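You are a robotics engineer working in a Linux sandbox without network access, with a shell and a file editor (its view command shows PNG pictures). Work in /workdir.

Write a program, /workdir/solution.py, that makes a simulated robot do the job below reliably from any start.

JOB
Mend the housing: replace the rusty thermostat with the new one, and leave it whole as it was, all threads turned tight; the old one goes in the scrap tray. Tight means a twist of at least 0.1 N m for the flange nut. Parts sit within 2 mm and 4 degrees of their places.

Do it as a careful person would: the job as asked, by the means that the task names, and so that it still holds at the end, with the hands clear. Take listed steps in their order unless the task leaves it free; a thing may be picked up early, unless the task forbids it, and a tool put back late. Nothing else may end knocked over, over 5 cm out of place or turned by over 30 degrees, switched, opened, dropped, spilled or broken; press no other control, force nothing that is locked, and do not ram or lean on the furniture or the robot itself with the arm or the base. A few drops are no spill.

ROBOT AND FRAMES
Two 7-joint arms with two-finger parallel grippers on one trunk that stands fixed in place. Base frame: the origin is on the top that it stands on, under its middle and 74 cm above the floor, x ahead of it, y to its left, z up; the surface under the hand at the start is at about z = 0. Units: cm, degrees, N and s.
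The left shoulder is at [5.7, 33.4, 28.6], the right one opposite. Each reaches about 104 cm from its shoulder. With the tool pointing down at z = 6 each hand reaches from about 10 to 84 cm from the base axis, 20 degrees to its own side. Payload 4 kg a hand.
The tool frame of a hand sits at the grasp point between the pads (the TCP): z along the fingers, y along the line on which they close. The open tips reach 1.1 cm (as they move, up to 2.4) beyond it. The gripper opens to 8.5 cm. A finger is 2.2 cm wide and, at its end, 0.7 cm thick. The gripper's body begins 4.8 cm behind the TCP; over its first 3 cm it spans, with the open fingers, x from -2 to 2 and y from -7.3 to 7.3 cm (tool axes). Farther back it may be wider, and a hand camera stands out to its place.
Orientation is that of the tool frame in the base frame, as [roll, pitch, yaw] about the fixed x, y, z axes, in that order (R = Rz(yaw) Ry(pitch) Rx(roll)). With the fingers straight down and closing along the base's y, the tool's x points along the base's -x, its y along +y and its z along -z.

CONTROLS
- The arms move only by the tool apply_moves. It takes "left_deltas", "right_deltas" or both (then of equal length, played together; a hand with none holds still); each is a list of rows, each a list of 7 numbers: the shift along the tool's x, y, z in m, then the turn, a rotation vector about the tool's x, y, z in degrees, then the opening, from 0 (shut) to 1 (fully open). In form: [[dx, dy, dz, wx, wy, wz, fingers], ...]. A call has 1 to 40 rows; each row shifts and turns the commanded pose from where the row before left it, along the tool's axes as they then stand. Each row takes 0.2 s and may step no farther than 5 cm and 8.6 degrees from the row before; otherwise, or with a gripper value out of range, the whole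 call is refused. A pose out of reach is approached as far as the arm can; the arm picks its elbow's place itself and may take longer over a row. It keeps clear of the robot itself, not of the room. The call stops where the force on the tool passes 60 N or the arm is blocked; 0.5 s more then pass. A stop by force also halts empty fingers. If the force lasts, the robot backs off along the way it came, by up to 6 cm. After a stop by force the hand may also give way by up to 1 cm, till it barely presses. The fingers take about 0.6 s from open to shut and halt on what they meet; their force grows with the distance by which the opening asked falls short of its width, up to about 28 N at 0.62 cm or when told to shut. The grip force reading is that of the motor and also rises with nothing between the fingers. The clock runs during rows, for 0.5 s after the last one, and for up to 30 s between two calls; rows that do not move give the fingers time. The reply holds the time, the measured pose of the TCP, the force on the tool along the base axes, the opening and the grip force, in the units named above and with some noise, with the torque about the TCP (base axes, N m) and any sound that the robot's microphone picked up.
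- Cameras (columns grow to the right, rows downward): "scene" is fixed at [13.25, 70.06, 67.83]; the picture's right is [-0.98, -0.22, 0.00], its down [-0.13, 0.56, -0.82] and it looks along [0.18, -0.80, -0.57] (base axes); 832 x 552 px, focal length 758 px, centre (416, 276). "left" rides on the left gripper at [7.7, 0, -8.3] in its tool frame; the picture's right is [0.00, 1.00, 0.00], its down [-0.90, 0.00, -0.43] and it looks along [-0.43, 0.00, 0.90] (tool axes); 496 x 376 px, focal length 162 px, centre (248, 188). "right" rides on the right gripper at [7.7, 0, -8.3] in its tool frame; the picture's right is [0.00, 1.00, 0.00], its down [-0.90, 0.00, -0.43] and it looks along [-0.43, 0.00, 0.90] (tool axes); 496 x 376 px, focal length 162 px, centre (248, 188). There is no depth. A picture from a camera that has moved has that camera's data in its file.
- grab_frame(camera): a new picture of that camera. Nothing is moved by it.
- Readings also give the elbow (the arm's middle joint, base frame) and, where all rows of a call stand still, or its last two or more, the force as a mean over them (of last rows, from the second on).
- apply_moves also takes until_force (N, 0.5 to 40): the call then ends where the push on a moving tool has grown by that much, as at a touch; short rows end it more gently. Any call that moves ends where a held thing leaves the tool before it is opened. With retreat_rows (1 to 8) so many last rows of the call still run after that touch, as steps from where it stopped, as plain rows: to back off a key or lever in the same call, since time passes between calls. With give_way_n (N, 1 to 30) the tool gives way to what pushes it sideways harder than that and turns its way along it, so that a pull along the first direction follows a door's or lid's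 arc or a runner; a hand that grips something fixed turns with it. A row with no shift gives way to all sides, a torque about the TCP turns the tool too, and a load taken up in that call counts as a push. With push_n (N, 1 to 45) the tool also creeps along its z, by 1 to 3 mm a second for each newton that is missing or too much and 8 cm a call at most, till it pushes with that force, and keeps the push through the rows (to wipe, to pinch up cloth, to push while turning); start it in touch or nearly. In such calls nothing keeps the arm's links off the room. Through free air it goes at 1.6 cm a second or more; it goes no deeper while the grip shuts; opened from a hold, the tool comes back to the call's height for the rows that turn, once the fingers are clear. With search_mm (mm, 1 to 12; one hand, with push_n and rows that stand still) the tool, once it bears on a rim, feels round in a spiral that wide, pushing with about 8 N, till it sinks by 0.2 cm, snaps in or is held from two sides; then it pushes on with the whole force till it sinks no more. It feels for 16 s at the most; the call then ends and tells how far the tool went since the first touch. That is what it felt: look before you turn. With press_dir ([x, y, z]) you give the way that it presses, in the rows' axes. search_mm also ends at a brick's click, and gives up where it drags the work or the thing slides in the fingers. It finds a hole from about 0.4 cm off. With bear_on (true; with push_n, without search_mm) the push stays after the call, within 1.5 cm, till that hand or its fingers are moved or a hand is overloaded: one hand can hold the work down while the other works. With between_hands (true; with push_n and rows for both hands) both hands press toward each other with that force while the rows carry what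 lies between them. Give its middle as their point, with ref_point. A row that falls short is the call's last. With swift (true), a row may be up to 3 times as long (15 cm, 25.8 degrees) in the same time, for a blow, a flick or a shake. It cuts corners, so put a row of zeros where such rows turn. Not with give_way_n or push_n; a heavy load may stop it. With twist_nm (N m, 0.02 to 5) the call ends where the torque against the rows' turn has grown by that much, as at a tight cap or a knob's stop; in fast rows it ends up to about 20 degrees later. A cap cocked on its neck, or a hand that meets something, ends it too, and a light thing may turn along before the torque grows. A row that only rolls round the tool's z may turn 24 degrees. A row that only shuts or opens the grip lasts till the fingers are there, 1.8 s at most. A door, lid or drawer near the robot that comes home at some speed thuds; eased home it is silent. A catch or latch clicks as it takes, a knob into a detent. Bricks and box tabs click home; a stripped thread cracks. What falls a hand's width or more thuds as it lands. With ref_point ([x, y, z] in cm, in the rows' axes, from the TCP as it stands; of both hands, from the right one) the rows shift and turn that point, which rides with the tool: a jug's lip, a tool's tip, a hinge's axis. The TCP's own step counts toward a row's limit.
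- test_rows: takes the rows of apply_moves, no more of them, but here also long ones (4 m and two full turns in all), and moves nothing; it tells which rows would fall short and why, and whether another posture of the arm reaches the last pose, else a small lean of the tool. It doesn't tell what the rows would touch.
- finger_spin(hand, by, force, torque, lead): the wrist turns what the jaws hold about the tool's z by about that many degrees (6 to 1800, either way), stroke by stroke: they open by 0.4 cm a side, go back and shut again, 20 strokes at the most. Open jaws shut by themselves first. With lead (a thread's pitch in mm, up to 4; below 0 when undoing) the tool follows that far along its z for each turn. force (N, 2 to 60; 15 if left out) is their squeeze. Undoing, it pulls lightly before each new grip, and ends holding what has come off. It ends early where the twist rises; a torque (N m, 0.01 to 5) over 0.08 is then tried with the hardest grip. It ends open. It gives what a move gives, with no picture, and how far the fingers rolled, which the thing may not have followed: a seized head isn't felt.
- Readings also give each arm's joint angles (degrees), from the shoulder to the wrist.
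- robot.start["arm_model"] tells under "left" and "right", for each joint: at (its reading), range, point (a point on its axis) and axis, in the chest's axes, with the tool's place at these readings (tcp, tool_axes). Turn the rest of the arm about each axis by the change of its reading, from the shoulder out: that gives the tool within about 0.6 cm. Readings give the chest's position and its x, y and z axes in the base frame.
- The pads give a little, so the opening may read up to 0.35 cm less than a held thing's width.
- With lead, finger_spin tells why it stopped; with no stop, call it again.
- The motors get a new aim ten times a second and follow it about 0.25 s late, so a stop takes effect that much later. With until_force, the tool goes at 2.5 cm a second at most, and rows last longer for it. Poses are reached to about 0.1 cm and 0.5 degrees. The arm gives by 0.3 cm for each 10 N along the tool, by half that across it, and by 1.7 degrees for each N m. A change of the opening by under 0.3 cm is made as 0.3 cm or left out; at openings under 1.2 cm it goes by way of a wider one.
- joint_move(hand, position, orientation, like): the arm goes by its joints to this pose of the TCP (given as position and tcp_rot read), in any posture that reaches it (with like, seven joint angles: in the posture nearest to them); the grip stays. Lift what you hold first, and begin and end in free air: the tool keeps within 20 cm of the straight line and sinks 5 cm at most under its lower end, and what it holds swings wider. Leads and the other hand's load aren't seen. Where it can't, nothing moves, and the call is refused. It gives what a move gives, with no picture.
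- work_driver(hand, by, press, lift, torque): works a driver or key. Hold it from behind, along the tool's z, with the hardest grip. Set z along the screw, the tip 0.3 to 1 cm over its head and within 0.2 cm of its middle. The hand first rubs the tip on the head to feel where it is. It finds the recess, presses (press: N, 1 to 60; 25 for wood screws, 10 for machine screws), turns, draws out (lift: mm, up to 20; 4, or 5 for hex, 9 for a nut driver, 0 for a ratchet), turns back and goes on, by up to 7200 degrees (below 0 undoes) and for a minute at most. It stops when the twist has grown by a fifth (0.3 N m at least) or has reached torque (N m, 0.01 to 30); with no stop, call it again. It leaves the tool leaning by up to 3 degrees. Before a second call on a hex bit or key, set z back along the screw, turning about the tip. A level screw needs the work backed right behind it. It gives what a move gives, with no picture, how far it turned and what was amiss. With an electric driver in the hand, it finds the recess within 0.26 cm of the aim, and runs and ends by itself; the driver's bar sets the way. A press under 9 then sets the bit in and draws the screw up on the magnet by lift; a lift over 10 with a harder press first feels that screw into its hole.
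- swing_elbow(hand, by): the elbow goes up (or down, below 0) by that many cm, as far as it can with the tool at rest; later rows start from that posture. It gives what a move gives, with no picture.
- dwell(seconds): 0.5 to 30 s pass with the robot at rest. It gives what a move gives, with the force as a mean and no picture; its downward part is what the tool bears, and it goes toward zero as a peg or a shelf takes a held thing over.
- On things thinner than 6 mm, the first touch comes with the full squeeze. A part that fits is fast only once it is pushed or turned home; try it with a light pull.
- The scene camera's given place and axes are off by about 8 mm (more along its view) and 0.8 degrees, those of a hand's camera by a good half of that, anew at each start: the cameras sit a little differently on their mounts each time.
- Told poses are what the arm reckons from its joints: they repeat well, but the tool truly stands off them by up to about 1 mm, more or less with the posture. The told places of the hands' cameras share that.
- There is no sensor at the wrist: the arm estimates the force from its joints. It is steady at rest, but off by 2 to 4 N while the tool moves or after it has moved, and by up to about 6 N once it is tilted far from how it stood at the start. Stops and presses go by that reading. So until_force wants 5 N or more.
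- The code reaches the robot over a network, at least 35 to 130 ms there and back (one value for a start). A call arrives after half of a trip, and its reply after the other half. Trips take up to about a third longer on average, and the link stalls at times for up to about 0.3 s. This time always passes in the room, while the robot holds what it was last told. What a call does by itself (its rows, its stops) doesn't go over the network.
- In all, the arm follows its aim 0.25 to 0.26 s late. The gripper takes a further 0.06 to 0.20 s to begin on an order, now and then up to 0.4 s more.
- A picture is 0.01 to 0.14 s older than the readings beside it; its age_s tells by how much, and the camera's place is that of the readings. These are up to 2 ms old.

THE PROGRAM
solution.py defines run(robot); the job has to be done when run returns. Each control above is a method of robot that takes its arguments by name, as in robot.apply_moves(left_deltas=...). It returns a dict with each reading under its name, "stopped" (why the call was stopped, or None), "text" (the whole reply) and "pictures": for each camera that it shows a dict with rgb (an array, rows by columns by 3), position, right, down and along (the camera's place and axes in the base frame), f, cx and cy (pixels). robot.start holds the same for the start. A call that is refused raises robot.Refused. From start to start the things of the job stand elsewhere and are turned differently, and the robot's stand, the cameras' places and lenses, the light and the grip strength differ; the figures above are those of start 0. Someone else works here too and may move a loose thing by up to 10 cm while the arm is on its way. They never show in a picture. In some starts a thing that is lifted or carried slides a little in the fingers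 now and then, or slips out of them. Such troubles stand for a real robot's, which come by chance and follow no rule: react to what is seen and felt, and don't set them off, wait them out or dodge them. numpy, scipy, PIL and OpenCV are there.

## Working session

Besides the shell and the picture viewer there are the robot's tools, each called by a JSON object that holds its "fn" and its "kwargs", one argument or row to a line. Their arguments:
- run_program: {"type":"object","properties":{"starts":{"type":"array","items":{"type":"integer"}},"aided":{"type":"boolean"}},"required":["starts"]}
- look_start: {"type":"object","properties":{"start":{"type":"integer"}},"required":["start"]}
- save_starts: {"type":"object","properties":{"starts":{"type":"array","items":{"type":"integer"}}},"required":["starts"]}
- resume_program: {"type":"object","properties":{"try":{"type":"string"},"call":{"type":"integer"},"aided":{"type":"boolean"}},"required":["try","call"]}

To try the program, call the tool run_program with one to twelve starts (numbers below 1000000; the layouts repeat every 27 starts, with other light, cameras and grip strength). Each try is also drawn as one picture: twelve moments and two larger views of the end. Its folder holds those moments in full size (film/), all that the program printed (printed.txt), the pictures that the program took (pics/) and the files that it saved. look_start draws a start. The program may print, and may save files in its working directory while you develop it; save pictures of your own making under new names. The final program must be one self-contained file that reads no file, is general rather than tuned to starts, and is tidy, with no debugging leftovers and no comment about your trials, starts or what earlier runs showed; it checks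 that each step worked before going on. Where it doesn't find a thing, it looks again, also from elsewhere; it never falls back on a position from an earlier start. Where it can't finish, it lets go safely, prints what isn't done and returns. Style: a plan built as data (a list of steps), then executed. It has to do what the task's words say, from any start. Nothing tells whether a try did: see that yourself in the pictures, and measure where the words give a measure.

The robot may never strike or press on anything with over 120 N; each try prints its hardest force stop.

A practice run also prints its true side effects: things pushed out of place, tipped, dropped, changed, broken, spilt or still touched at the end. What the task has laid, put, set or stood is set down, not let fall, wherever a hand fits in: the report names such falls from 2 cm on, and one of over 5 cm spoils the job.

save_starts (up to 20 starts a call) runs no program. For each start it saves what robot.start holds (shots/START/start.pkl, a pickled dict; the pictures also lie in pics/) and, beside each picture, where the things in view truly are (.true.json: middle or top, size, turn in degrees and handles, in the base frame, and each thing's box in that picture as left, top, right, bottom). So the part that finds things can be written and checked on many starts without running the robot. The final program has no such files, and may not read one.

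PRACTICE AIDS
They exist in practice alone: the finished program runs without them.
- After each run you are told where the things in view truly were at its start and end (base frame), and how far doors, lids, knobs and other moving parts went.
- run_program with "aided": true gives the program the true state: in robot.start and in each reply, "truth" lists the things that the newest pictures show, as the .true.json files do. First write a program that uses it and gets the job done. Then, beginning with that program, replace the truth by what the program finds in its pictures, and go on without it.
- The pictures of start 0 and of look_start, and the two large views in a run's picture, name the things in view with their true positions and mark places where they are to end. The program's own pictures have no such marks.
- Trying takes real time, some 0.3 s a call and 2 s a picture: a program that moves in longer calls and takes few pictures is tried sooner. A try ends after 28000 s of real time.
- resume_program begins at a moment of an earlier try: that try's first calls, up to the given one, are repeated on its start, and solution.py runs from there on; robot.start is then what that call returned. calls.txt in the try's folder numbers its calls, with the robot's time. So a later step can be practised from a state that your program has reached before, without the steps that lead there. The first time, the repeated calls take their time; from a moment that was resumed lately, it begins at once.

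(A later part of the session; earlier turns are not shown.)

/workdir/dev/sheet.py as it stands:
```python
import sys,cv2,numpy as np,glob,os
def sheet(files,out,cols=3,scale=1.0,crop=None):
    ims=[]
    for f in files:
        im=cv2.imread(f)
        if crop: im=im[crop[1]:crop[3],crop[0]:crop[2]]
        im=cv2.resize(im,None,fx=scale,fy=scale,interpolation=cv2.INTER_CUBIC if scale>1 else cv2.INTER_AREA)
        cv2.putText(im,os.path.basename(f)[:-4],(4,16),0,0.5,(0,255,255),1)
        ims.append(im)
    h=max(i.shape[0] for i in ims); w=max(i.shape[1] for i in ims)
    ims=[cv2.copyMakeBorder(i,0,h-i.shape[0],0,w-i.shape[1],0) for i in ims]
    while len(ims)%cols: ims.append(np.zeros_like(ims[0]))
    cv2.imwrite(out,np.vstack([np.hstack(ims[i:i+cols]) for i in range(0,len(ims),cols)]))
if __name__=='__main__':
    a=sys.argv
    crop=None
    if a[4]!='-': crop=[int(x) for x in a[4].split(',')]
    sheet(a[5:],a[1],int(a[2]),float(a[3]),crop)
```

```bash
cd /workdir; P=$(ls -d runs/* | tail -1); echo $P; grep -E "JM|SPIN|nut|stopped" $P/printed.txt | sed 's/left_//g' | cut -c1-400; tail -1 $P/calls.txt
```

```text
runs/008_start0
JM [ 37.  25.   0. 110.   0.  45.  23.] clock: 8.9 | position: [36.02, 10.82, 26.03] | tcp_rot: [-179.8, 0.0, -60.2] | force: [0.7, 1.6, 1.6] | wrist_torque: [-0.11, 0.21, 0.1] | gripper_width: 8.52 | grasp_force: 0.1 | joint angles: [34.3, 11.8, -2.6, 102.2, 0.8, 65.9, 23.0]
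SPIN {'by': -1800, 'lead': -1.25, 'force': 25} clock: 82.3 | position: [36.06, 10.8, 12.79] | tcp_rot: [-179.5, 0.4, -169.8] | force: [-0.3, 2.4, 2.4] | mean force: [-0.48, 2.38, 2.24] | wrist_torque: [-0.24, 0.04, -0.07] | gripper_width: 2.12 | grasp_force: 0.0 | joint angles: [85.4, 42.1, 76.4, 117.6, -48.7, 60.8, -175.1] | fingers rolled: -791.0 | strokes: 6
   T flange nut [36.0, 10.8, 10.7] -20.0 0 [1.7, 1.7, 1.1] [10.2, 11.3]
   T flange nut [36.0, 1.2, 10.5] -90.0 0 [1.7, 1.7, 1.1] [9.9, 11.0]
SPIN {'by': -1800, 'lead': -1.25, 'force': 25} clock: 151.6 | position: [36.01, 10.8, 13.04] | tcp_rot: [-179.6, 0.4, -170.0] | force: [-0.4, 0.7, 3.8] | mean force: [-0.45, 0.52, 3.84] | wrist_torque: [-0.08, 0.06, 0.06] | gripper_width: 2.12 | grasp_force: 0.0 | joint angles: [85.7, 42.1, 76.8, 117.4, -48.4, 61.2, -175.2] | fingers rolled: -720.0 | strokes: 5
   T flange nut [36.0, 10.8, 11.0] -20.0 0 [1.7, 1.7, 1.1] [10.4, 11.5]
   T flange nut [36.0, 1.2, 10.5] -90.0 0 [1.7, 1.7, 1.1] [9.9, 11.0]
SPIN {'by': -1800, 'lead': -1.25, 'force': 25} clock: 218.4 | position: [35.97, 10.82, 13.89] | tcp_rot: [180.0, 0.2, -169.8] | force: [0.3, 0.5, 1.8] | wrist_torque: [0.01, 0.17, -0.13] | gripper_width: 1.28 | grasp_force: 27.6 | joint angles: [87.8, 45.9, 83.3, 116.5, -50.6, 67.1, -172.5] | fingers rolled: -720.0 | strokes: 5 | stopped: it has come off its thread and is still held
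   T flange nut [36.0, 10.8, 11.7] -20.0 0 [1.7, 1.7, 1.1] [11.2, 12.3]
   T flange nut [36.0, 1.2, 10.5] -90.0 0 [1.7, 1.7, 1.1] [9.9, 11.0]
   T flange nut [36.0, 10.8, 13.7] -20.0 0 [1.7, 1.7, 1.1] [13.2, 14.3]
   T flange nut [36.0, 1.2, 10.5] -90.0 0 [1.7, 1.7, 1.1] [9.9, 11.0]
left go [42.  24.   3.5] -> [37.97 15.36  6.06] [-179.5, 0.2, -134.9] F [2.6 0.3 1.3] T [ 0.28  0.39 -0.03] w 1.28 28.3 t 224.3 stopped in row 5 (left hand): the force on the tool passed its limit at 60 N (the readings are from after the stop); the commanded pose is now the measured one []
left go [42.  24.   1.5] -> [41.11 21.77  2.73] [-179.5, 0.2, -134.9] F [ 0.8 -0.3  1.6] T [-0.05  0.04  0.06] w 1.28 27.9 t 233.3 stopped in row 40 (left hand): the force on the tool changed by as much as was asked; the commanded pose now lies on the row's line, as far along as the tool got []
   T flange nut [41.1, 21.7, 0.6] 15.0 1 [1.7, 1.7, 1.1] [0.0, 1.1]
   T flange nut [36.0, 1.2, 10.5] -90.0 0 [1.7, 1.7, 1.1] [9.9, 11.0]
   T flange nut [41.1, 21.7, 0.6] 15.0 0 [1.7, 1.7, 1.1] [0.0, 1.1]
   T flange nut [36.0, 1.2, 10.5] -90.0 0 [1.7, 1.7, 1.1] [9.9, 11.0]
SPIN {'by': -1800, 'lead': -1.25, 'force': 25} clock: 245.6 | position: [19.74, 14.72, 12.38] | tcp_rot: [-179.2, 0.1, -125.5] | force: [-0.1, 2.0, 2.6] | mean force: [-0.16, 1.89, 2.49] | wrist_torque: [-0.16, 0.07, -0.06] | gripper_width: 0.0 | grasp_force: 21.0 | joint angles: [94.0, 88.5, 140.6, 141.5, -46.5, 117.4, -175.3] | stops so far: 1, the hardest at 60 N | fingers rolled: 0.0 | strokes
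   T flange nut [41.1, 21.7, 0.6] 15.0 0 [1.7, 1.7, 1.1] [0.0, 1.1]
   T flange nut [36.0, 1.2, 10.5] -90.0 0 [1.7, 1.7, 1.1] [9.9, 11.0]
SPIN {'by': -1800, 'lead': -1.25, 'force': 25} clock: 247.7 | position: [19.74, 14.72, 12.38] | tcp_rot: [-179.2, 0.1, -125.5] | force: [-0.3, 1.9, 2.6] | mean force: [-0.19, 1.9, 2.51] | wrist_torque: [-0.16, 0.04, -0.06] | gripper_width: 0.0 | grasp_force: 20.8 | joint angles: [94.0, 88.5, 140.6, 141.5, -46.5, 117.4, -175.3] | stops so far: 1, the hardest at 60 N | fingers rolled: 0.0 | strokes:
   T flange nut [41.1, 21.7, 0.6] 15.0 0 [1.7, 1.7, 1.1] [0.0, 1.1]
   T flange nut [36.0, 1.2, 10.5] -90.0 0 [1.7, 1.7, 1.1] [9.9, 11.0]
SPIN {'by': -1800, 'lead': -1.25, 'force': 25} clock: 249.8 | position: [19.74, 14.72, 12.38] | tcp_rot: [-179.2, 0.1, -125.5] | force: [-0.1, 2.0, 2.5] | mean force: [-0.17, 1.89, 2.51] | wrist_torque: [-0.18, 0.06, -0.06] | gripper_width: 0.0 | grasp_force: 20.9 | joint angles: [94.0, 88.5, 140.6, 141.5, -46.5, 117.4, -175.3] | stops so far: 1, the hardest at 60 N | fingers rolled: 0.0 | strokes
   T flange nut [41.1, 21.7, 0.6] 15.0 0 [1.7, 1.7, 1.1] [0.0, 1.1]
   T flange nut [36.0, 1.2, 10.5] -90.0 0 [1.7, 1.7, 1.1] [9.9, 11.0]
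SPIN {'by': -1800, 'lead': -1.25, 'force': 25} clock: 251.9 | position: [19.74, 14.72, 12.38] | tcp_rot: [-179.2, 0.1, -125.5] | force: [-0.2, 1.9, 2.4] | mean force: [-0.17, 1.92, 2.52] | wrist_torque: [-0.16, 0.04, -0.06] | gripper_width: 0.0 | grasp_force: 20.7 | joint angles: [94.0, 88.5, 140.6, 141.5, -46.5, 117.4, -175.3] | stops so far: 1, the hardest at 60 N | fingers rolled: 0.0 | strokes
   T flange nut [41.1, 21.7, 0.6] 15.0 0 [1.7, 1.7, 1.1] [0.0, 1.1]
   T flange nut [36.0, 1.2, 10.5] -90.0 0 [1.7, 1.7, 1.1] [9.9, 11.0]
SPIN {'by': -1800, 'lead': -1.25, 'force': 25} clock: 254.0 | position: [19.74, 14.72, 12.38] | tcp_rot: [-179.2, 0.1, -125.5] | force: [-0.2, 1.9, 2.4] | mean force: [-0.18, 1.93, 2.49] | wrist_torque: [-0.17, 0.05, -0.07] | gripper_width: 0.0 | grasp_force: 20.6 | joint angles: [94.0, 88.5, 140.6, 141.5, -46.5, 117.4, -175.3] | stops so far: 1, the hardest at 60 N | fingers rolled: 0.0 | strokes
   T flange nut [41.1, 21.7, 0.6] 15.0 0 [1.7, 1.7, 1.1] [0.0, 1.1]
   T flange nut [36.0, 1.2, 10.5] -90.0 0 [1.7, 1.7, 1.1] [9.9, 11.0]
   T flange nut [41.1, 21.7, 0.6] 15.0 0 [1.7, 1.7, 1.1] [0.0, 1.1]
   T flange nut [36.0, 1.2, 10.5] -90.0 0 [1.7, 1.7, 1.1] [9.9, 11.0]
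   T flange nut [41.1, 21.7, 0.6] 15.0 0 [1.7, 1.7, 1.1] [0.0, 1.1]
   T flange nut [36.0, 1.2, 10.5] -90.0 0 [1.7, 1.7, 1.1] [9.9, 11.0]
   T flange nut [41.1, 21.7, 0.6] 15.0 0 [1.7, 1.7, 1.1] [0.0, 1.1]
   T flange nut [36.0, 1.2, 10.5] -90.0 0 [1.7, 1.7, 1.1] [9.9, 11.0]
52 264.4 s grab_frame
```

```bash
cd /workdir; cat > dev/lib1.py <<'E'
import numpy as np, cv2, pickle, os, time
from scipy.spatial.transform import Rotation as Rot

def rpy(r): return Rot.from_euler('xyz', r, degrees=True).as_matrix()
def rotv(v): return Rot.from_rotvec(v, degrees=True).as_matrix()
def wrap(a,period=360.0): return (a+period/2)%period-period/2
def down(yaw=0.0, tilt=0.0):
    return rotv([0,0,yaw]) @ np.diag([-1.,1,-1]) @ rotv([0,-tilt,0])
def yaw_of(R): return np.degrees(np.arctan2(-R[0,1],R[1,1]))
def tr(rep,*names):
    for t in rep.get('truth') or []:
        if 'centre' in t and any(n in t['name'] for n in names): print('   T',t['name'],t['centre'],t['yaw'],t['tilt'],t['size'],t['foot_top_z'])
def short(rep,side):
    other='right' if side=='left' else 'left'
    return ' | '.join(l for l in rep['text'].split('\n') if not l.startswith((other,'chest')) and 'elbow' not in l).replace(side+'_','')
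SHOTS=[]
class Arm:
    def __init__(s, robot, side):
        s.r=robot; s.side=side; s.sg=1 if side=='left' else -1; s.take(robot.start); s.sync(); s.grip=1.0 if robot.start[side+'_grasp_force']<5 else 0.0
        if s.grip: s.grip=min(1,s.w/8.5)
        s.base=np.array([6,33.*s.sg])
    def take(s, rep):
        s.rep=rep
        s.p=np.array(rep[s.side+'_position'],float); s.R=rpy(rep[s.side+'_tcp_rot']); s.q=np.array(rep[s.side+'_joint angles'])
        s.f=np.array(rep[s.side+'_force']); s.w=rep[s.side+'_gripper_width']; s.t=np.array(rep[s.side+'_wrist_torque'])
    def sync(s): s.cp=s.p.copy(); s.cR=s.R.copy()
    def bearing(s,p): return np.degrees(np.arctan2(p[1]-s.base[1],p[0]-s.base[0]))
    def log(s,tag):
        print(s.side[0],tag,'p',s.p,'yaw %.1f'%yaw_of(s.R),'tilt %.1f'%np.degrees(np.arccos(min(1,-s.R[2,2]))),'F',s.f,'Tz',s.t[2],'w',s.w,s.rep[s.side+'_grasp_force'],'j3,7',s.q[[2,6]],'t',s.rep['clock'],(s.rep['stopped'] or '')[:90])
    def send(s,rows,**kw):
        rows=[[float(x) for x in r] for r in rows]
        for i in range(0,len(rows),40):
            rep=s.r.apply_moves(**{s.side+'_deltas':rows[i:i+40]},**kw); s.take(rep)
            if rep['stopped']: break
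        return rep
    def go(s,p=None,R=None,step=4.0,turn=8.0,grip=None,still=0,dyaw=None,**kw):
        p=s.cp if p is None else np.array(p,float); R=s.cR if R is None else R
        if grip is not None: s.grip=grip
        if dyaw is None:
            dyaw=wrap(yaw_of(R)-yaw_of(s.cR))
            if abs(dyaw)>20:
                j7=s.q[6]+s.sg*(wrap(s.bearing(p)-s.bearing(s.p))-dyaw)
                dyaw+=s.sg*(j7-wrap(j7))
        lean=Rot.from_matrix((rotv([0,0,dyaw])@s.cR).T@R).as_rotvec(degrees=True)
        n=int(max(1,np.ceil(np.linalg.norm(p-s.cp)/step),np.ceil((abs(dyaw)+np.linalg.norm(lean))/turn)))
        rows=[];Rc=s.cR
        for i in range(1,n+1):
            Rn=rotv([0,0,dyaw*i/n])@s.cR@rotv(lean*i/n)
            rows.append([*(Rc.T@(p-s.cp)/n/100),*Rot.from_matrix(Rc.T@Rn).as_rotvec(degrees=True),s.grip]); Rc=Rn
        rep=s.send(rows+[[0,0,0,0,0,0,s.grip]]*still,**kw)
        s.cp=p.copy(); s.cR=R.copy()
        s.log('go %s'%np.round(p,2))
        if rep['stopped']: s.sync()
        elif np.linalg.norm(s.p-p)>0.8: print(rep['text']); raise RuntimeError('short')
        return rep
    def fine(s,p=None,R=None,tol=0.04,**kw):
        p=s.cp.copy() if p is None else np.array(p,float); R=s.cR.copy() if R is None else R
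        s.go(p,R,**kw)
        for i in range(3):
            e=p-s.p; E=R@s.R.T
            if np.abs(e).max()<tol and Rot.from_matrix(E).magnitude()<np.radians(0.3): break
            s.go(s.cp+e,E@s.cR)
        s.cp=p.copy(); s.cR=R.copy()
    def upright(s,p,yaw):
        d=s.bearing(p); R=down(yaw)
        like=[-d*s.sg,25,0,110,0,45,wrap(180+s.sg*(d-yaw))]
        rep=s.r.joint_move(hand=s.side,position=[float(x) for x in p],orientation=[float(x) for x in Rot.from_matrix(R).as_euler('xyz',degrees=True)],like=[float(x) for x in like])
        s.take(rep); s.cp=np.array(p,float); s.cR=R; s.log('JM')
    def spin(s,**kw):
        rep=s.r.finger_spin(hand=s.side,**kw); s.take(rep); s.sync(); s.grip=0 if s.w<1.6 else s.w/8.5; s.log('SPIN %s rolled %s strokes %s'%(kw,rep.get('fingers rolled'),rep.get('strokes'))); return rep
    def pic(s,tag='',cam=None):
        rep=s.r.grab_frame(camera=cam or s.side)
        SHOTS.append(dict(tag=tag,side=s.side,cam=cam or s.side,p=s.p.copy(),R=s.R.copy(),w=s.w,pic=rep['pictures'][cam or s.side],truth=rep.get('truth')))
        return rep
    def stroke(s,by,opening=0.27,pitch=0.125):
        n=int(np.ceil(abs(by)/24)); dz=pitch*by/360/100
        rows=[[0,0,0,0,0,0,0]]+[[0,0,dz/n,0,0,by/n,0]]*n
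        return rows
def run(robot):
    try: main(robot)
    finally: pickle.dump(SHOTS,open('shots.pkl','wb'))
E
cat > dev/e6.py <<'E'
def unscrew(L,x,y,yaw):
    L.go([x,y,20],down(yaw),grip=0.3); L.go([x,y,15]); L.pic('nut above'); L.fine([x,y,12.45])
    for i in range(6):
        by=-300; n=13; op=0.26
        rep=L.send([[0,0,0,0,0,0,0]]+[[0,0,0,0,0,by/n,0]]*n); L.log('fwd'); tr(rep,'nut')
        rep=L.send([[0,0,0,0,0,0,op],[0,0,-0.00104,0,0,0,op]]+[[0,0,0,0,0,-by/n,op]]*n); L.log('back'); tr(rep,'nut')
    L.sync()
    for i in range(3):
        rep=L.spin(by=-1800,lead=-1.25,force=25); tr(rep,'nut')
        if 'come off' in rep['text']: break
    L.grip=0
    L.go(L.p+[0,0,2],step=0.5); tr(L.pic('nut lifted'),'nut'); L.go([x,y,20])
def setdown(L,x,y,z,yaw,opening):
    L.go([x,y,20],down(yaw)); L.go([x,y,z+1]); L.go([x,y,z-1],step=0.2,until_force=6); tr(L.pic('down'),'nut')
    L.go(grip=opening); tr(L.pic('let go'),'nut'); L.go([x,y,z+4]); L.pic('above'); L.go([x,y,20]);L.pic('high')
def main(robot):
    L=Arm(robot,'left'); R=Arm(robot,'right')
    R.go([36,-25,30],down())
    L.upright([36,10.8,26],120)
    print(robot.test_rows(left_deltas=[[0,0,0.1,0,0,0,1],[0.3,0,0,0,0,0,1],[0,0,0,0,0,200,1]]))
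    unscrew(L,36,10.8,0)
    setdown(L,42,24,2.5,120,0.35)
    unscrew(L,36,1.2,0)
    setdown(L,36,26,2.5,120,0.35)
    L.go([36,6,24],down(180),grip=0.7); L.pic('outlet')
E
cat dev/lib1.py dev/e6.py > solution.py
```

```text
(no output)
```

{"fn": "run_program", "kwargs": {
  "starts": [0],
  "aided": true
}}

```text
start 0: the program ran to its end; ended at 237 s after 71 calls; force stops 0; side effects: none; picture: runs/009_start0/film.png
truly, at the start (base frame, cm): new thermostat middle [21.8, 13.7, 2.3], turned 158.0 degrees; water outlet middle [34.8, 6.0, 11.5], turned -90.0 degrees; flange nut middle [36.0, 10.8, 10.5], turned -90.0 degrees; flange nut middle [36.0, 1.2, 10.5], turned -90.0 degrees; scrap tray top [20.0, -13.0, 0.4], turned -105.0 degrees; leaflet middle [64.9, 2.7, 13.3], turned -98.0 degrees; scrap tray middle [20.0, -13.0, 1.5], turned -105.0 degrees; rust loosener can middle [75.2, -36.0, 11.0], turned -95.0 degrees
truly, at the end (base frame, cm): new thermostat middle [21.8, 13.7, 2.3], turned 158.0 degrees; water outlet middle [34.8, 6.1, 11.5], turned -90.0 degrees; flange nut middle [42.1, 24.0, 0.6], turned -150.0 degrees; flange nut middle [35.9, 26.1, 0.6], turned -155.0 degrees; scrap tray top [20.0, -13.0, 0.4], turned -105.0 degrees; leaflet middle [64.9, 2.7, 13.3], turned -98.0 degrees; scrap tray middle [20.0, -13.0, 1.5], turned -105.0 degrees; rust loosener can middle [75.2, -36.0, 11.0], turned -95.0 degrees
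yaw -60.0 tilt 0.4 F [ 1.2 -1.3  4.4] Tz -0.11 w 1.68 28.0 j3,7 [  77.4 -116.3] t 186.5 
   T flange nut [42.1, 24.0, 0.6] -150.0 0 [1.7, 1.7, 1.1] [0.0, 1.1]
   T flange nut [36.0, 1.2, 11.1] -94.0 0 [1.7, 1.7, 1.1] [10.5, 11.6]
l back p [35.98  1.19 12.77] yaw -0.4 tilt 0.5 F [1.7 0.3 3.5] Tz 0.05 w 2.16 0.1 j3,7 [-75.   83.7] t 191.6 
   T flange nut [42.1, 24.0, 0.6] -150.0 0 [1.7, 1.7, 1.1] [0.0, 1.1]
   T flange nut [36.0, 1.2, 11.1] -94.0 0 [1.7, 1.7, 1.1] [10.5, 11.6]
l SPIN {'by': -1800, 'lead': -1.25, 'force': 25} rolled -490.0 strokes 3 p [36.01  1.24 13.48] yaw -50.1 tilt 0.1 F [1.7 1.5 2.7] Tz 0.01 w 1.68 28.3 j3,7 [  20.2 -163.8] t 219.6 it has come off its thread and is still held
   T flange nut [42.1, 24.0, 0.6] -150.0 0 [1.7, 1.7, 1.1] [0.0, 1.1]
   T flange nut [36.0, 1.3, 11.8] 35.0 0 [1.7, 1.7, 1.1] [11.2, 12.3]
l go [36.01  1.24 15.48] p [36.01  1.18 15.47] yaw -50.1 tilt 0.1 F [-0.8  2.4  2.1] Tz -0.12 w 1.68 27.9 j3,7 [  20.8 -164.7] t 221.0 
   T flange nut [42.1, 24.0, 0.6] -150.0 0 [1.7, 1.7, 1.1] [0.0, 1.1]
   T flange nut [36.0, 1.2, 13.8] 35.0 0 [1.7, 1.7, 1.1] [13.2, 14.3]
l go [36.   1.2 20. ] p [35.96  1.16 20.03] yaw -50.1 tilt 0.1 F [ 1.  -1.1  1.1] Tz -0.11 w 1.68 27.4 j3,7 [  22.  -166.4] t 222.0 
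l go [36. 26. 20.] p [35.93 26.02 20.  ] yaw 120.3 tilt 0.1 F [2.  1.1 1.7] Tz 0.0 w 1.68 27.3 j3,7 [-3.4 45.9] t 227.4 
l go [36.  26.   3.5] p [35.91 25.95  3.4 ] yaw 120.4 tilt 0.1 F [0.7 0.6 3.4] Tz -0.03 w 1.68 27.3 j3,7 [-1.8 42.7] t 229.0 
l go [36.  26.   1.5] p [35.93 25.95  2.39] yaw 120.4 tilt 0.1 F [1.3 2.2 3.1] Tz 0.05 w 1.68 27.4 j3,7 [-1.6 42.5] t 231.1 stopped in row 7 (left hand): the force on the tool changed by as much as was asked; the c
   T flange nut [42.1, 24.0, 0.6] -150.0 0 [1.7, 1.7, 1.1] [0.0, 1.1]
   T flange nut [35.9, 26.0, 0.7] -154.0 0 [1.7, 1.7, 1.1] [0.2, 1.3]
l go [35.93 25.95  2.39] p [35.93 25.95  2.39] yaw 120.4 tilt 0.1 F [1.2 2.3 2.6] Tz 0.05 w 2.96 0.0 j3,7 [-1.6 42.5] t 232.3 
   T flange nut [42.1, 24.0, 0.6] -150.0 0 [1.7, 1.7, 1.1] [0.0, 1.1]
   T flange nut [35.9, 26.1, 0.6] -155.0 0 [1.7, 1.7, 1.1] [0.0, 1.1]
l go [36.  26.   6.5] p [35.93 26.    6.52] yaw 120.4 tilt 0.1 F [-0.5  0.3  1.7] Tz -0.1 w 2.96 0.0 j3,7 [-3.  42.9] t 233.4 
l go [36. 26. 20.] p [35.92 26.06 20.  ] yaw 120.3 tilt 0.2 F [1.5 1.8 4. ] Tz -0.06 w 2.96 0.1 j3,7 [-5.3 45.5] t 234.9 
l go [36.  6. 24.] p [35.88  6.06 24.02] yaw -179.9 tilt 0.2 F [-0.9  0.4  3.4] Tz -0.07 w 5.97 0.1 j3,7 [  7.8 -39.4] t 237.2
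```

```bash
cd /workdir; P=$(ls -d runs/* | tail -1); echo $P; grep -v "1.2, 10.5. -90" $P/printed.txt | sed 's/\[1.7, 1.7, 1.1\]//' | cut -c1-600 | head -50; tail -1 $P/calls.txt
```

```text
runs/009_start0
r go [ 36. -25.  30.] p [ 36.04 -25.    29.98] yaw 0.1 tilt 0.3 F [0.4 2.9 0.4] Tz -0.02 w 8.52 0.0 j3,7 [-47.9 162.3] t 1.4 
l JM p [36.02 10.82 26.03] yaw 119.8 tilt 0.2 F [0.7 1.6 1.6] Tz 0.1 w 8.52 0.1 j3,7 [-2.6 23. ] t 8.9 
{'stopped': None, 'text': 'left hand would fall short: row 3 (row 3: joint 7 at its end (1 is at the shoulder); short by 0.2 cm and 11.0 degrees; another posture of the arm reaches the last pose)', 'left hand would fall short': 'row 3 (row 3: joint 7 at its end (1 is at the shoulder); short by 0.2 cm and 11.0 degrees; another posture of the arm reaches the last pose)', 'truth': [{'name': 'new thermostat', 'centre': [21.8, 13.7, 2.3], 'size': [5.4, 5.4, 4.6], 'yaw': 158.0, 'tilt': 0, 'foot_top_z': [0.0, 4.6]}, {'name': 'water outlet', 'centre': [34.8, 6.0, 11.5], 'size': [11.8, 9.3, 8.1], 'yaw'
l go [36.  10.8 20. ] p [36.05 10.77 19.99] yaw -0.2 tilt 0.2 F [0.5 1.3 2. ] Tz 0.2 w 2.52 0.0 j3,7 [-21.8 135.8] t 12.5 
l go [36.  10.8 15. ] p [35.94 10.76 14.97] yaw -0.0 tilt 0.3 F [1.8 1.8 2.9] Tz 0.08 w 2.52 0.0 j3,7 [-20.9 132.8] t 13.5 
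l go [36.   10.8  12.45] p [35.97 10.84 12.46] yaw -0.0 tilt 0.3 F [1.  1.4 3.1] Tz -0.01 w 2.48 0.0 j3,7 [-20.1 131.4] t 14.4 
l go [36.03 10.76 12.44] p [36.02 10.76 12.5 ] yaw -0.0 tilt 0.2 F [1.5 3.5 3.7] Tz 0.12 w 2.48 0.1 j3,7 [-19.9 130.8] t 15.2 
l go [36.01 10.8  12.39] p [36.02 10.76 12.49] yaw -0.0 tilt 0.3 F [0.9 3.4 5.3] Tz 0.1 w 2.48 0.1 j3,7 [-20. 131.] t 16.0 
l go [35.99 10.84 12.35] p [36.   10.81 12.49] yaw -0.0 tilt 0.1 F [0.5 1.4 5.7] Tz -0.08 w 2.52 0.2 j3,7 [-20.  130.9] t 16.7 
l fwd p [35.99 10.83 12.59] yaw -59.9 tilt 0.1 F [ 2.1  2.7 10.9] Tz 0.01 w 1.33 27.9 j3,7 [ 91.9 -93.8] t 22.2 
   T flange nut [36.0, 10.8, 10.6] -150.0 0  [10.0, 11.1]
l back p [36.05 10.89 12.46] yaw -0.2 tilt 0.3 F [0.4 1.9 1.9] Tz 0.08 w 2.24 0.0 j3,7 [-85.8  82.4] t 27.5 
   T flange nut [36.0, 10.8, 10.6] -150.0 0  [10.0, 11.1]
l fwd p [36.07 10.73 12.72] yaw -59.7 tilt 0.0 F [-1.5 -0.7  7.9] Tz -0.16 w 1.28 28.1 j3,7 [ 85.1 -98.9] t 32.4 
   T flange nut [36.0, 10.8, 10.7] 150.0 0  [10.1, 11.2]
l back p [36.04 10.84 12.55] yaw -0.1 tilt 0.1 F [0.4 4.2 2.8] Tz -0.02 w 2.24 0.0 j3,7 [-82.3  85. ] t 37.9 
   T flange nut [36.0, 10.8, 10.7] 150.0 0  [10.1, 11.2]
l fwd p [36.02 10.77 12.81] yaw -60.1 tilt 0.3 F [-2.   0.7  8.2] Tz -0.08 w 1.28 27.7 j3,7 [ 87.8 -96.5] t 42.6 
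   T flange nut [36.0, 10.8, 10.8] 90.0 0  [10.2, 11.3]
l back p [36.   10.85 12.74] yaw -0.2 tilt 0.0 F [0.9 0.9 4. ] Tz -0.05 w 2.24 0.0 j3,7 [-82.6  85.2] t 48.1 
   T flange nut [36.0, 10.8, 10.8] 90.0 0  [10.2, 11.3]
l fwd p [36.01 10.79 12.91] yaw -59.8 tilt 0.3 F [-2.5 -0.3  9.1] Tz 0.0 w 1.28 27.6 j3,7 [ 86.5 -97.9] t 52.9 
   T flange nut [36.0, 10.8, 10.9] 30.0 0  [10.3, 11.4]
l back p [36.05 10.79 12.79] yaw -0.0 tilt 0.3 F [0.5 0.9 2.3] Tz 0.0 w 2.24 0.0 j3,7 [-86.5  82.4] t 58.2 
   T flange nut [36.0, 10.8, 10.9] 30.0 0  [10.3, 11.4]
l fwd p [36.07 10.74 13.04] yaw -59.8 tilt 0.3 F [-2.4  0.3  7. ] Tz -0.05 w 1.28 28.1 j3,7 [ 90.4 -95.4] t 63.2 
   T flange nut [36.0, 10.8, 11.0] -30.0 0  [10.4, 11.5]
l back p [36.04 10.92 12.87] yaw -0.0 tilt 0.2 F [0.9 1.8 1.4] Tz -0.11 w 2.24 0.0 j3,7 [-82.9  85.2] t 68.6 
   T flange nut [36.0, 10.8, 11.0] -30.0 0  [10.4, 11.5]
l fwd p [36.08 10.75 13.12] yaw -59.7 tilt 0.1 F [-4.2 -0.9  9. ] Tz -0.05 w 1.28 28.2 j3,7 [ 92.8 -94.3] t 73.2 
   T flange nut [36.0, 10.8, 11.1] -90.0 0  [10.5, 11.6]
l back p [36.09 10.8  12.94] yaw -0.2 tilt 0.1 F [0.8 1.5 3.2] Tz 0.02 w 2.24 0.1 j3,7 [-83.2  85.3] t 78.6 
   T flange nut [36.0, 10.8, 11.1] -90.0 0  [10.5, 11.6]
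l SPIN {'by': -1800, 'lead': -1.25, 'force': 25} rolled -490.0 strokes 3 p [36.   10.72 13.79] yaw -50.0 tilt 0.2 F [2.2 1.5 1.1] Tz -0.08 w 1.28 28.1 j3,7 [   9.6 -160.8] t 106.3 it has come off its thread and is still held
   T flange nut [35.9, 10.8, 11.7] 40.0 0  [11.2, 12.3]
l go [36.   10.72 15.79] p [36.   10.7  15.78] yaw -50.0 tilt 0.2 F [0.6 1.9 2.9] Tz -0.13 w 1.28 27.4 j3,7 [  10.  -161.3] t 107.7 
   T flange nut [36.0, 10.8, 13.7] 40.0 0  [13.2, 14.3]
l go [36.  10.8 20. ] p [36.05 10.77 20.07] yaw -50.0 tilt 0.2 F [1.1 0.5 1.6] Tz 0.0 w 1.28 28.6 j3,7 [  10.7 -162.2] t 108.8 
l go [42. 24. 20.] p [41.96 24.02 20.02] yaw 119.9 tilt 0.1 F [-0.5  1.1  2. ] Tz 0.08 w 1.28 28.1 j3,7 [-19.5  39. ] t 114.2 
l go [42.  24.   3.5] p [42.06 23.94  3.43] yaw 120.0 tilt 0.2 F [0.4 0.9 3.2] Tz 0.1 w 1.28 27.7 j3,7 [-11.8  29.9] t 115.8 
l go [42.  24.   1.5] p [42.09 23.98  2.62] yaw 120.0 tilt 0.2 F [ 1.3 -0.2  1.3] Tz 0.01 w 1.28 28.1 j3,7 [-11.2  29.5] t 117.8 stopped in row 7 (left hand): the force on the tool changed by as much as was asked; the c
   T flange nut [42.1, 24.0, 0.6] -150.0 0  [0.0, 1.1]
l go [42.09 23.98  2.62] p [42.09 23.99  2.62] yaw 120.0 tilt 0.2 F [ 1.4 -0.2  1. ] Tz 0.02 w 3.04 0.0 j3,7 [-11.2  29.5] t 118.9 
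   T flange nut [42.1, 24.0, 0.6] -150.0 0  [0.0, 1.1]
l go [42.  24.   6.5] p [42.02 23.98  6.53] yaw 120.0 tilt 0.3 F [0.2 0.4 2.7] Tz -0.03 w 3.04 0.1 j3,7 [-14.2  31.3] t 119.7 
l go [42. 24. 20.] p [41.92 24.06 20.05] yaw 120.0 tilt 0.2 F [0.2 0.3 1.2] Tz -0.22 w 3.04 0.1 j3,7 [-20.1  38.6] t 121.4 
l go [36.   1.2 20. ] p [35.98  1.15 20.02] yaw -0.1 tilt 0.3 F [0.4 1.6 2.4] Tz -0.08 w 2.52 0.0 j3,7 [-49.7 108.7] t 125.2 
l go [36.   1.2 15. ] p [35.94  1.19 14.96] yaw 0.1 tilt 0.3 F [1.3 0.2 3.7] Tz 0.07 w 2.52 0.1 j3,7 [-46.7 105.3] t 126.2 
l go [36.    1.2  12.45] p [36.    1.22 12.54] yaw 0.2 tilt 0.3 F [1.1 0.1 3.9] Tz 0.18 w 2.52 0.1 j3,7 [-45.  103.6] t 127.1 
l go [36.    1.18 12.36] p [36.    1.19 12.55] yaw -0.3 tilt 0.3 F [2.1 1.9 6.8] Tz 0.12 w 2.52 0.0 j3,7 [-44.9 103.4] t 127.9 
71 237.2 s grab_frame
```

```bash
cd /workdir; cat > dev/e7.py <<'E'
def main(robot):
    L=Arm(robot,'left'); R=Arm(robot,'right')
    L.go([36,6,19],down(180),grip=0.6); L.pic('outlet')
    L.fine([36,6,14.2]); tr(L.pic('outlet at'),'outlet')
    L.go(grip=0.0,still=2); tr(L.pic('outlet held'),'outlet')
    L.go([36,6,16],step=0.3); tr(L.pic('outlet up'),'outlet','rusty')
    L.go([36,6,22],step=1); tr(L.pic('outlet up'),'outlet','rusty')
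    L.go([24,33,26]); L.pic('outlet away')
    R.upright([36,-10,26],-100)
    R.go([36,6,22],down(-90)); tr(R.pic('old'),'rusty')
    R.go([36,6,16]); R.pic('old')
    R.go([36,6,13]); R.pic('old')
    R.go([36,6,16],down(-180)); R.pic('old')
    R.go([36,6,16],down(-30)); R.pic('old')
    R.go([36,3,14],down(90,0)); R.pic('old')
    R.go([36,3,13],down(90,30)); R.pic('old')
    R.go([36,-15,22],down(90,0)); R.pic('old','scene')
    L.go([34,33,20]); L.go([34,33,8]); L.go([34,33,5],step=0.2,until_force=6); tr(L.pic('outlet down'),'outlet')
    L.go(grip=0.6); tr(L.pic('outlet let go'),'outlet'); L.go([34,33,16]); L.pic('outlet above'); L.go([30,40,25]); L.pic('x','scene')
E
cat dev/lib1.py dev/e7.py > solution.py
```

```text
(no output)
```

{"fn": "resume_program", "kwargs": {
  "try": "runs/009_start0",
  "call": 71,
  "aided": true
}}

```text
start 0: the program ran to its end; ended at 290 s after 41 calls; force stops 0; side effects: none; picture: runs/010_start0/film.png
truly, at the start (base frame, cm): new thermostat middle [21.8, 13.7, 2.3], turned 158.0 degrees; water outlet middle [34.8, 6.0, 11.5], turned -90.0 degrees; flange nut middle [36.0, 10.8, 10.5], turned -90.0 degrees; flange nut middle [36.0, 1.2, 10.5], turned -90.0 degrees; scrap tray top [20.0, -13.0, 0.4], turned -105.0 degrees; leaflet middle [64.9, 2.7, 13.3], turned -98.0 degrees; scrap tray middle [20.0, -13.0, 1.5], turned -105.0 degrees; rust loosener can middle [75.2, -36.0, 11.0], turned -95.0 degrees
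truly, at the end (base frame, cm): new thermostat middle [21.8, 13.7, 2.3], turned 158.0 degrees; water outlet middle [32.8, 33.0, 4.0], turned -90.0 degrees; flange nut middle [42.1, 24.0, 0.6], turned -150.0 degrees; flange nut middle [35.9, 26.1, 0.6], turned -155.0 degrees; rusty thermostat middle [36.0, 6.0, 7.0], turned -90.0 degrees; scrap tray top [20.0, -13.0, 0.4], turned -105.0 degrees; scrap tray middle [20.0, -13.0, 1.5], turned -105.0 degrees; leaflet middle [64.9, 2.7, 13.3], turned -98.0 degrees
0.03 w 2.99 27.8 j3,7 [  7.  -38.9] t 246.7 
   T water outlet [34.9, 6.2, 19.4] -90.0 0 [11.8, 9.3, 8.1] [15.3, 23.4]
   T rusty thermostat [36.0, 6.0, 7.0] -90.0 0 [5.4, 5.4, 4.6] [4.7, 9.3]
l go [24. 33. 26.] p [24.1  33.12 26.01] yaw -179.9 tilt 0.2 F [ 1.7  0.3 -1. ] Tz 0.16 w 2.99 28.3 j3,7 [ 23.8 -12.5] t 249.7 
r JM p [ 36.   -10.01  26.02] yaw -99.8 tilt 0.2 F [-0.1 -0.7  0.7] Tz -0.23 w 8.52 0.0 j3,7 [-2.7 42.3] t 256.5 
r go [36.  6. 22.] p [36.05  5.96 22.08] yaw -90.0 tilt 0.2 F [ 1.1 -2.1 -1.1] Tz -0.11 w 8.52 0.1 j3,7 [-5.6 35.5] t 258.9 
   T rusty thermostat [36.0, 6.0, 7.0] -90.0 0 [5.4, 5.4, 4.6] [4.7, 9.3]
r go [36.  6. 16.] p [36.03  5.99 16.06] yaw -89.9 tilt 0.2 F [ 0.1 -0.2 -0.5] Tz 0.13 w 8.52 0.1 j3,7 [-5.7 35. ] t 259.9 
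r go [36.  6. 13.] p [36.02  5.96 13.08] yaw -89.9 tilt 0.1 F [ 0.  -1.3  0.9] Tz 0.0 w 8.52 0.1 j3,7 [-5.5 34.3] t 261.0 
r go [36.  6. 16.] p [35.98  5.97 15.97] yaw -179.8 tilt 0.2 F [1.4 0.6 1.2] Tz -0.13 w 8.52 0.1 j3,7 [ 18.6 -41.5] t 264.8 
r go [36.  6. 16.] p [36.02  5.98 15.97] yaw -30.2 tilt 0.1 F [ 0.6 -0.4 -1.1] Tz 0.06 w 8.52 0.0 j3,7 [-20.6  86. ] t 269.4 
r go [36.  3. 14.] p [36.02  2.97 14.08] yaw 90.0 tilt 0.0 F [-0.1  2.3  0.1] Tz 0.14 w 8.52 0.0 j3,7 [  41.9 -114.9] t 276.2 
r go [36.  3. 13.] p [35.99  3.   13.14] yaw 89.8 tilt 29.8 F [-1.2  0.   2.2] Tz -0.12 w 8.52 0.2 j3,7 [ 11.6 -67.7] t 277.9 
r go [ 36. -15.  22.] p [ 36.07 -15.08  22.2 ] yaw 89.8 tilt 0.5 F [-0.1  0.3 -0.3] Tz 0.13 w 8.52 0.1 j3,7 [  40.2 -109.1] t 279.8 
l go [34. 33. 20.] p [33.99 33.09 20.04] yaw -180.0 tilt 0.2 F [-0.6  0.6  0.8] Tz -0.08 w 2.99 28.2 j3,7 [33.2  4.8] t 281.8 
l go [34. 33.  8.] p [34.04 32.99  7.97] yaw 180.0 tilt 0.2 F [0.  1.8 0. ] Tz 0.12 w 2.99 27.6 j3,7 [26.4 24.9] t 283.7 
l go [34. 33.  5.] p [33.96 33.04  6.7 ] yaw -179.9 tilt 0.2 F [0.8 1.  2.2] Tz 0.01 w 2.99 27.6 j3,7 [23.7 27.3] t 286.1 stopped in row 9 (left hand): the force on the tool changed by as much as was asked; the c
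   T water outlet [32.8, 33.0, 4.0] -90.0 0 [11.8, 9.3, 8.1] [0.0, 8.1]
l go [33.96 33.04  6.7 ] p [33.97 33.04  6.7 ] yaw -179.9 tilt 0.2 F [1.  1.1 1.5] Tz 0.01 w 5.12 0.0 j3,7 [23.7 27.3] t 287.3 
   T water outlet [32.8, 33.0, 4.0] -90.0 0 [11.8, 9.3, 8.1] [0.0, 8.1]
l go [34. 33. 16.] p [33.98 33.06 16.08] yaw -179.9 tilt 0.1 F [1.6 1.9 1.9] Tz -0.05 w 5.12 0.1 j3,7 [34.5 10.4] t 288.6 
l go [30. 40. 25.] p [30.09 40.12 25.02] yaw -179.9 tilt 0.2 F [-2.1 -0.2  3. ] Tz 0.0 w 5.12 0.1 j3,7 [38.5 11.5] t 290.1
```

```bash
cd /workdir; P=$(ls -d runs/* | tail -1); echo $P; cut -c1-230 $P/printed.txt | head -50; tail -1 $P/calls.txt; ls $P/pics/*.png | xargs -n1 basename | tr '\n' ' '
```

```text
runs/010_start0
l go [36.  6. 19.] p [36.04  6.   18.95] yaw -180.0 tilt 0.3 F [1.6 2.1 2.3] Tz 0.09 w 5.08 0.0 j3,7 [  7.3 -38.2] t 238.2 
l go [36.   6.  14.2] p [36.03  5.96 14.19] yaw 179.9 tilt 0.3 F [ 1.5 -0.9  3. ] Tz 0.05 w 5.08 0.1 j3,7 [  6.6 -37.5] t 239.3 
l go [35.97  6.04 14.21] p [36.01  5.94 14.2 ] yaw -180.0 tilt 0.4 F [0.3 0.6 1.9] Tz 0.12 w 5.08 0.1 j3,7 [  7.  -38.5] t 240.3 
l go [35.96  6.1  14.21] p [35.98  6.01 14.2 ] yaw -180.0 tilt 0.2 F [0.7 2.  2.1] Tz -0.01 w 5.08 0.0 j3,7 [  6.7 -37.6] t 241.1 
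   T water outlet [34.8, 6.1, 11.5] -90.0 0 [11.8, 9.3, 8.1] [7.5, 15.6]
l go [36.   6.  14.2] p [35.96  6.04 14.21] yaw -179.9 tilt 0.3 F [1.1 2.2 4.9] Tz 0.08 w 2.99 27.5 j3,7 [  6.7 -37.7] t 242.7 
   T water outlet [34.8, 6.1, 11.5] -90.0 0 [11.8, 9.3, 8.1] [7.5, 15.6]
l go [36.  6. 16.] p [35.96  6.03 16.12] yaw -179.9 tilt 0.2 F [0.5 0.6 1. ] Tz -0.07 w 2.99 28.1 j3,7 [  6.8 -38. ] t 244.8 
   T water outlet [34.8, 6.1, 13.4] -90.0 0 [11.8, 9.3, 8.1] [9.4, 17.5]
l go [36.  6. 22.] p [36.    6.14 22.07] yaw -180.0 tilt 0.2 F [ 2.8 -0.1  0.5] Tz -0.03 w 2.99 27.8 j3,7 [  7.  -38.9] t 246.7 
   T water outlet [34.9, 6.2, 19.4] -90.0 0 [11.8, 9.3, 8.1] [15.3, 23.4]
   T rusty thermostat [36.0, 6.0, 7.0] -90.0 0 [5.4, 5.4, 4.6] [4.7, 9.3]
l go [24. 33. 26.] p [24.1  33.12 26.01] yaw -179.9 tilt 0.2 F [ 1.7  0.3 -1. ] Tz 0.16 w 2.99 28.3 j3,7 [ 23.8 -12.5] t 249.7 
r JM p [ 36.   -10.01  26.02] yaw -99.8 tilt 0.2 F [-0.1 -0.7  0.7] Tz -0.23 w 8.52 0.0 j3,7 [-2.7 42.3] t 256.5 
r go [36.  6. 22.] p [36.05  5.96 22.08] yaw -90.0 tilt 0.2 F [ 1.1 -2.1 -1.1] Tz -0.11 w 8.52 0.1 j3,7 [-5.6 35.5] t 258.9 
   T rusty thermostat [36.0, 6.0, 7.0] -90.0 0 [5.4, 5.4, 4.6] [4.7, 9.3]
r go [36.  6. 16.] p [36.03  5.99 16.06] yaw -89.9 tilt 0.2 F [ 0.1 -0.2 -0.5] Tz 0.13 w 8.52 0.1 j3,7 [-5.7 35. ] t 259.9 
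r go [36.  6. 13.] p [36.02  5.96 13.08] yaw -89.9 tilt 0.1 F [ 0.  -1.3  0.9] Tz 0.0 w 8.52 0.1 j3,7 [-5.5 34.3] t 261.0 
r go [36.  6. 16.] p [35.98  5.97 15.97] yaw -179.8 tilt 0.2 F [1.4 0.6 1.2] Tz -0.13 w 8.52 0.1 j3,7 [ 18.6 -41.5] t 264.8 
r go [36.  6. 16.] p [36.02  5.98 15.97] yaw -30.2 tilt 0.1 F [ 0.6 -0.4 -1.1] Tz 0.06 w 8.52 0.0 j3,7 [-20.6  86. ] t 269.4 
r go [36.  3. 14.] p [36.02  2.97 14.08] yaw 90.0 tilt 0.0 F [-0.1  2.3  0.1] Tz 0.14 w 8.52 0.0 j3,7 [  41.9 -114.9] t 276.2 
r go [36.  3. 13.] p [35.99  3.   13.14] yaw 89.8 tilt 29.8 F [-1.2  0.   2.2] Tz -0.12 w 8.52 0.2 j3,7 [ 11.6 -67.7] t 277.9 
r go [ 36. -15.  22.] p [ 36.07 -15.08  22.2 ] yaw 89.8 tilt 0.5 F [-0.1  0.3 -0.3] Tz 0.13 w 8.52 0.1 j3,7 [  40.2 -109.1] t 279.8 
l go [34. 33. 20.] p [33.99 33.09 20.04] yaw -180.0 tilt 0.2 F [-0.6  0.6  0.8] Tz -0.08 w 2.99 28.2 j3,7 [33.2  4.8] t 281.8 
l go [34. 33.  8.] p [34.04 32.99  7.97] yaw 180.0 tilt 0.2 F [0.  1.8 0. ] Tz 0.12 w 2.99 27.6 j3,7 [26.4 24.9] t 283.7 
l go [34. 33.  5.] p [33.96 33.04  6.7 ] yaw -179.9 tilt 0.2 F [0.8 1.  2.2] Tz 0.01 w 2.99 27.6 j3,7 [23.7 27.3] t 286.1 stopped in row 9 (left hand): the force on the tool changed by as much as was asked; the c
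   T water outlet [32.8, 33.0, 4.0] -90.0 0 [11.8, 9.3, 8.1] [0.0, 8.1]
l go [33.96 33.04  6.7 ] p [33.97 33.04  6.7 ] yaw -179.9 tilt 0.2 F [1.  1.1 1.5] Tz 0.01 w 5.12 0.0 j3,7 [23.7 27.3] t 287.3 
   T water outlet [32.8, 33.0, 4.0] -90.0 0 [11.8, 9.3, 8.1] [0.0, 8.1]
l go [34. 33. 16.] p [33.98 33.06 16.08] yaw -179.9 tilt 0.1 F [1.6 1.9 1.9] Tz -0.05 w 5.12 0.1 j3,7 [34.5 10.4] t 288.6 
l go [30. 40. 25.] p [30.09 40.12 25.02] yaw -179.9 tilt 0.2 F [-2.1 -0.2  3. ] Tz 0.0 w 5.12 0.1 j3,7 [38.5 11.5] t 290.1 
112 290.2 s grab_frame
093_left.png 095_left.png 099_left.png 101_left.png 104_left.png 106_left.png 108_left.png 112_right.png 114_right.png 116_right.png 118_right.png 120_right.png 123_right.png 125_right.png 127_scene.png 131_left.png 133_left.png 135_left.png 137_scene.png 
```

```bash
cd /workdir; P=runs/010_start0/pics; python3 dev/sheet.py dev/s1.png 4 2.4 148,110,348,300 $P/093_left.png $P/099_left.png $P/106_left.png $P/108_left.png $P/112_right.png $P/114_right.png $P/116_right.png $P/118_right.png $P/120_right.png $P/123_right.png $P/125_right.png $P/135_left.png
```

```text
(no output)
```

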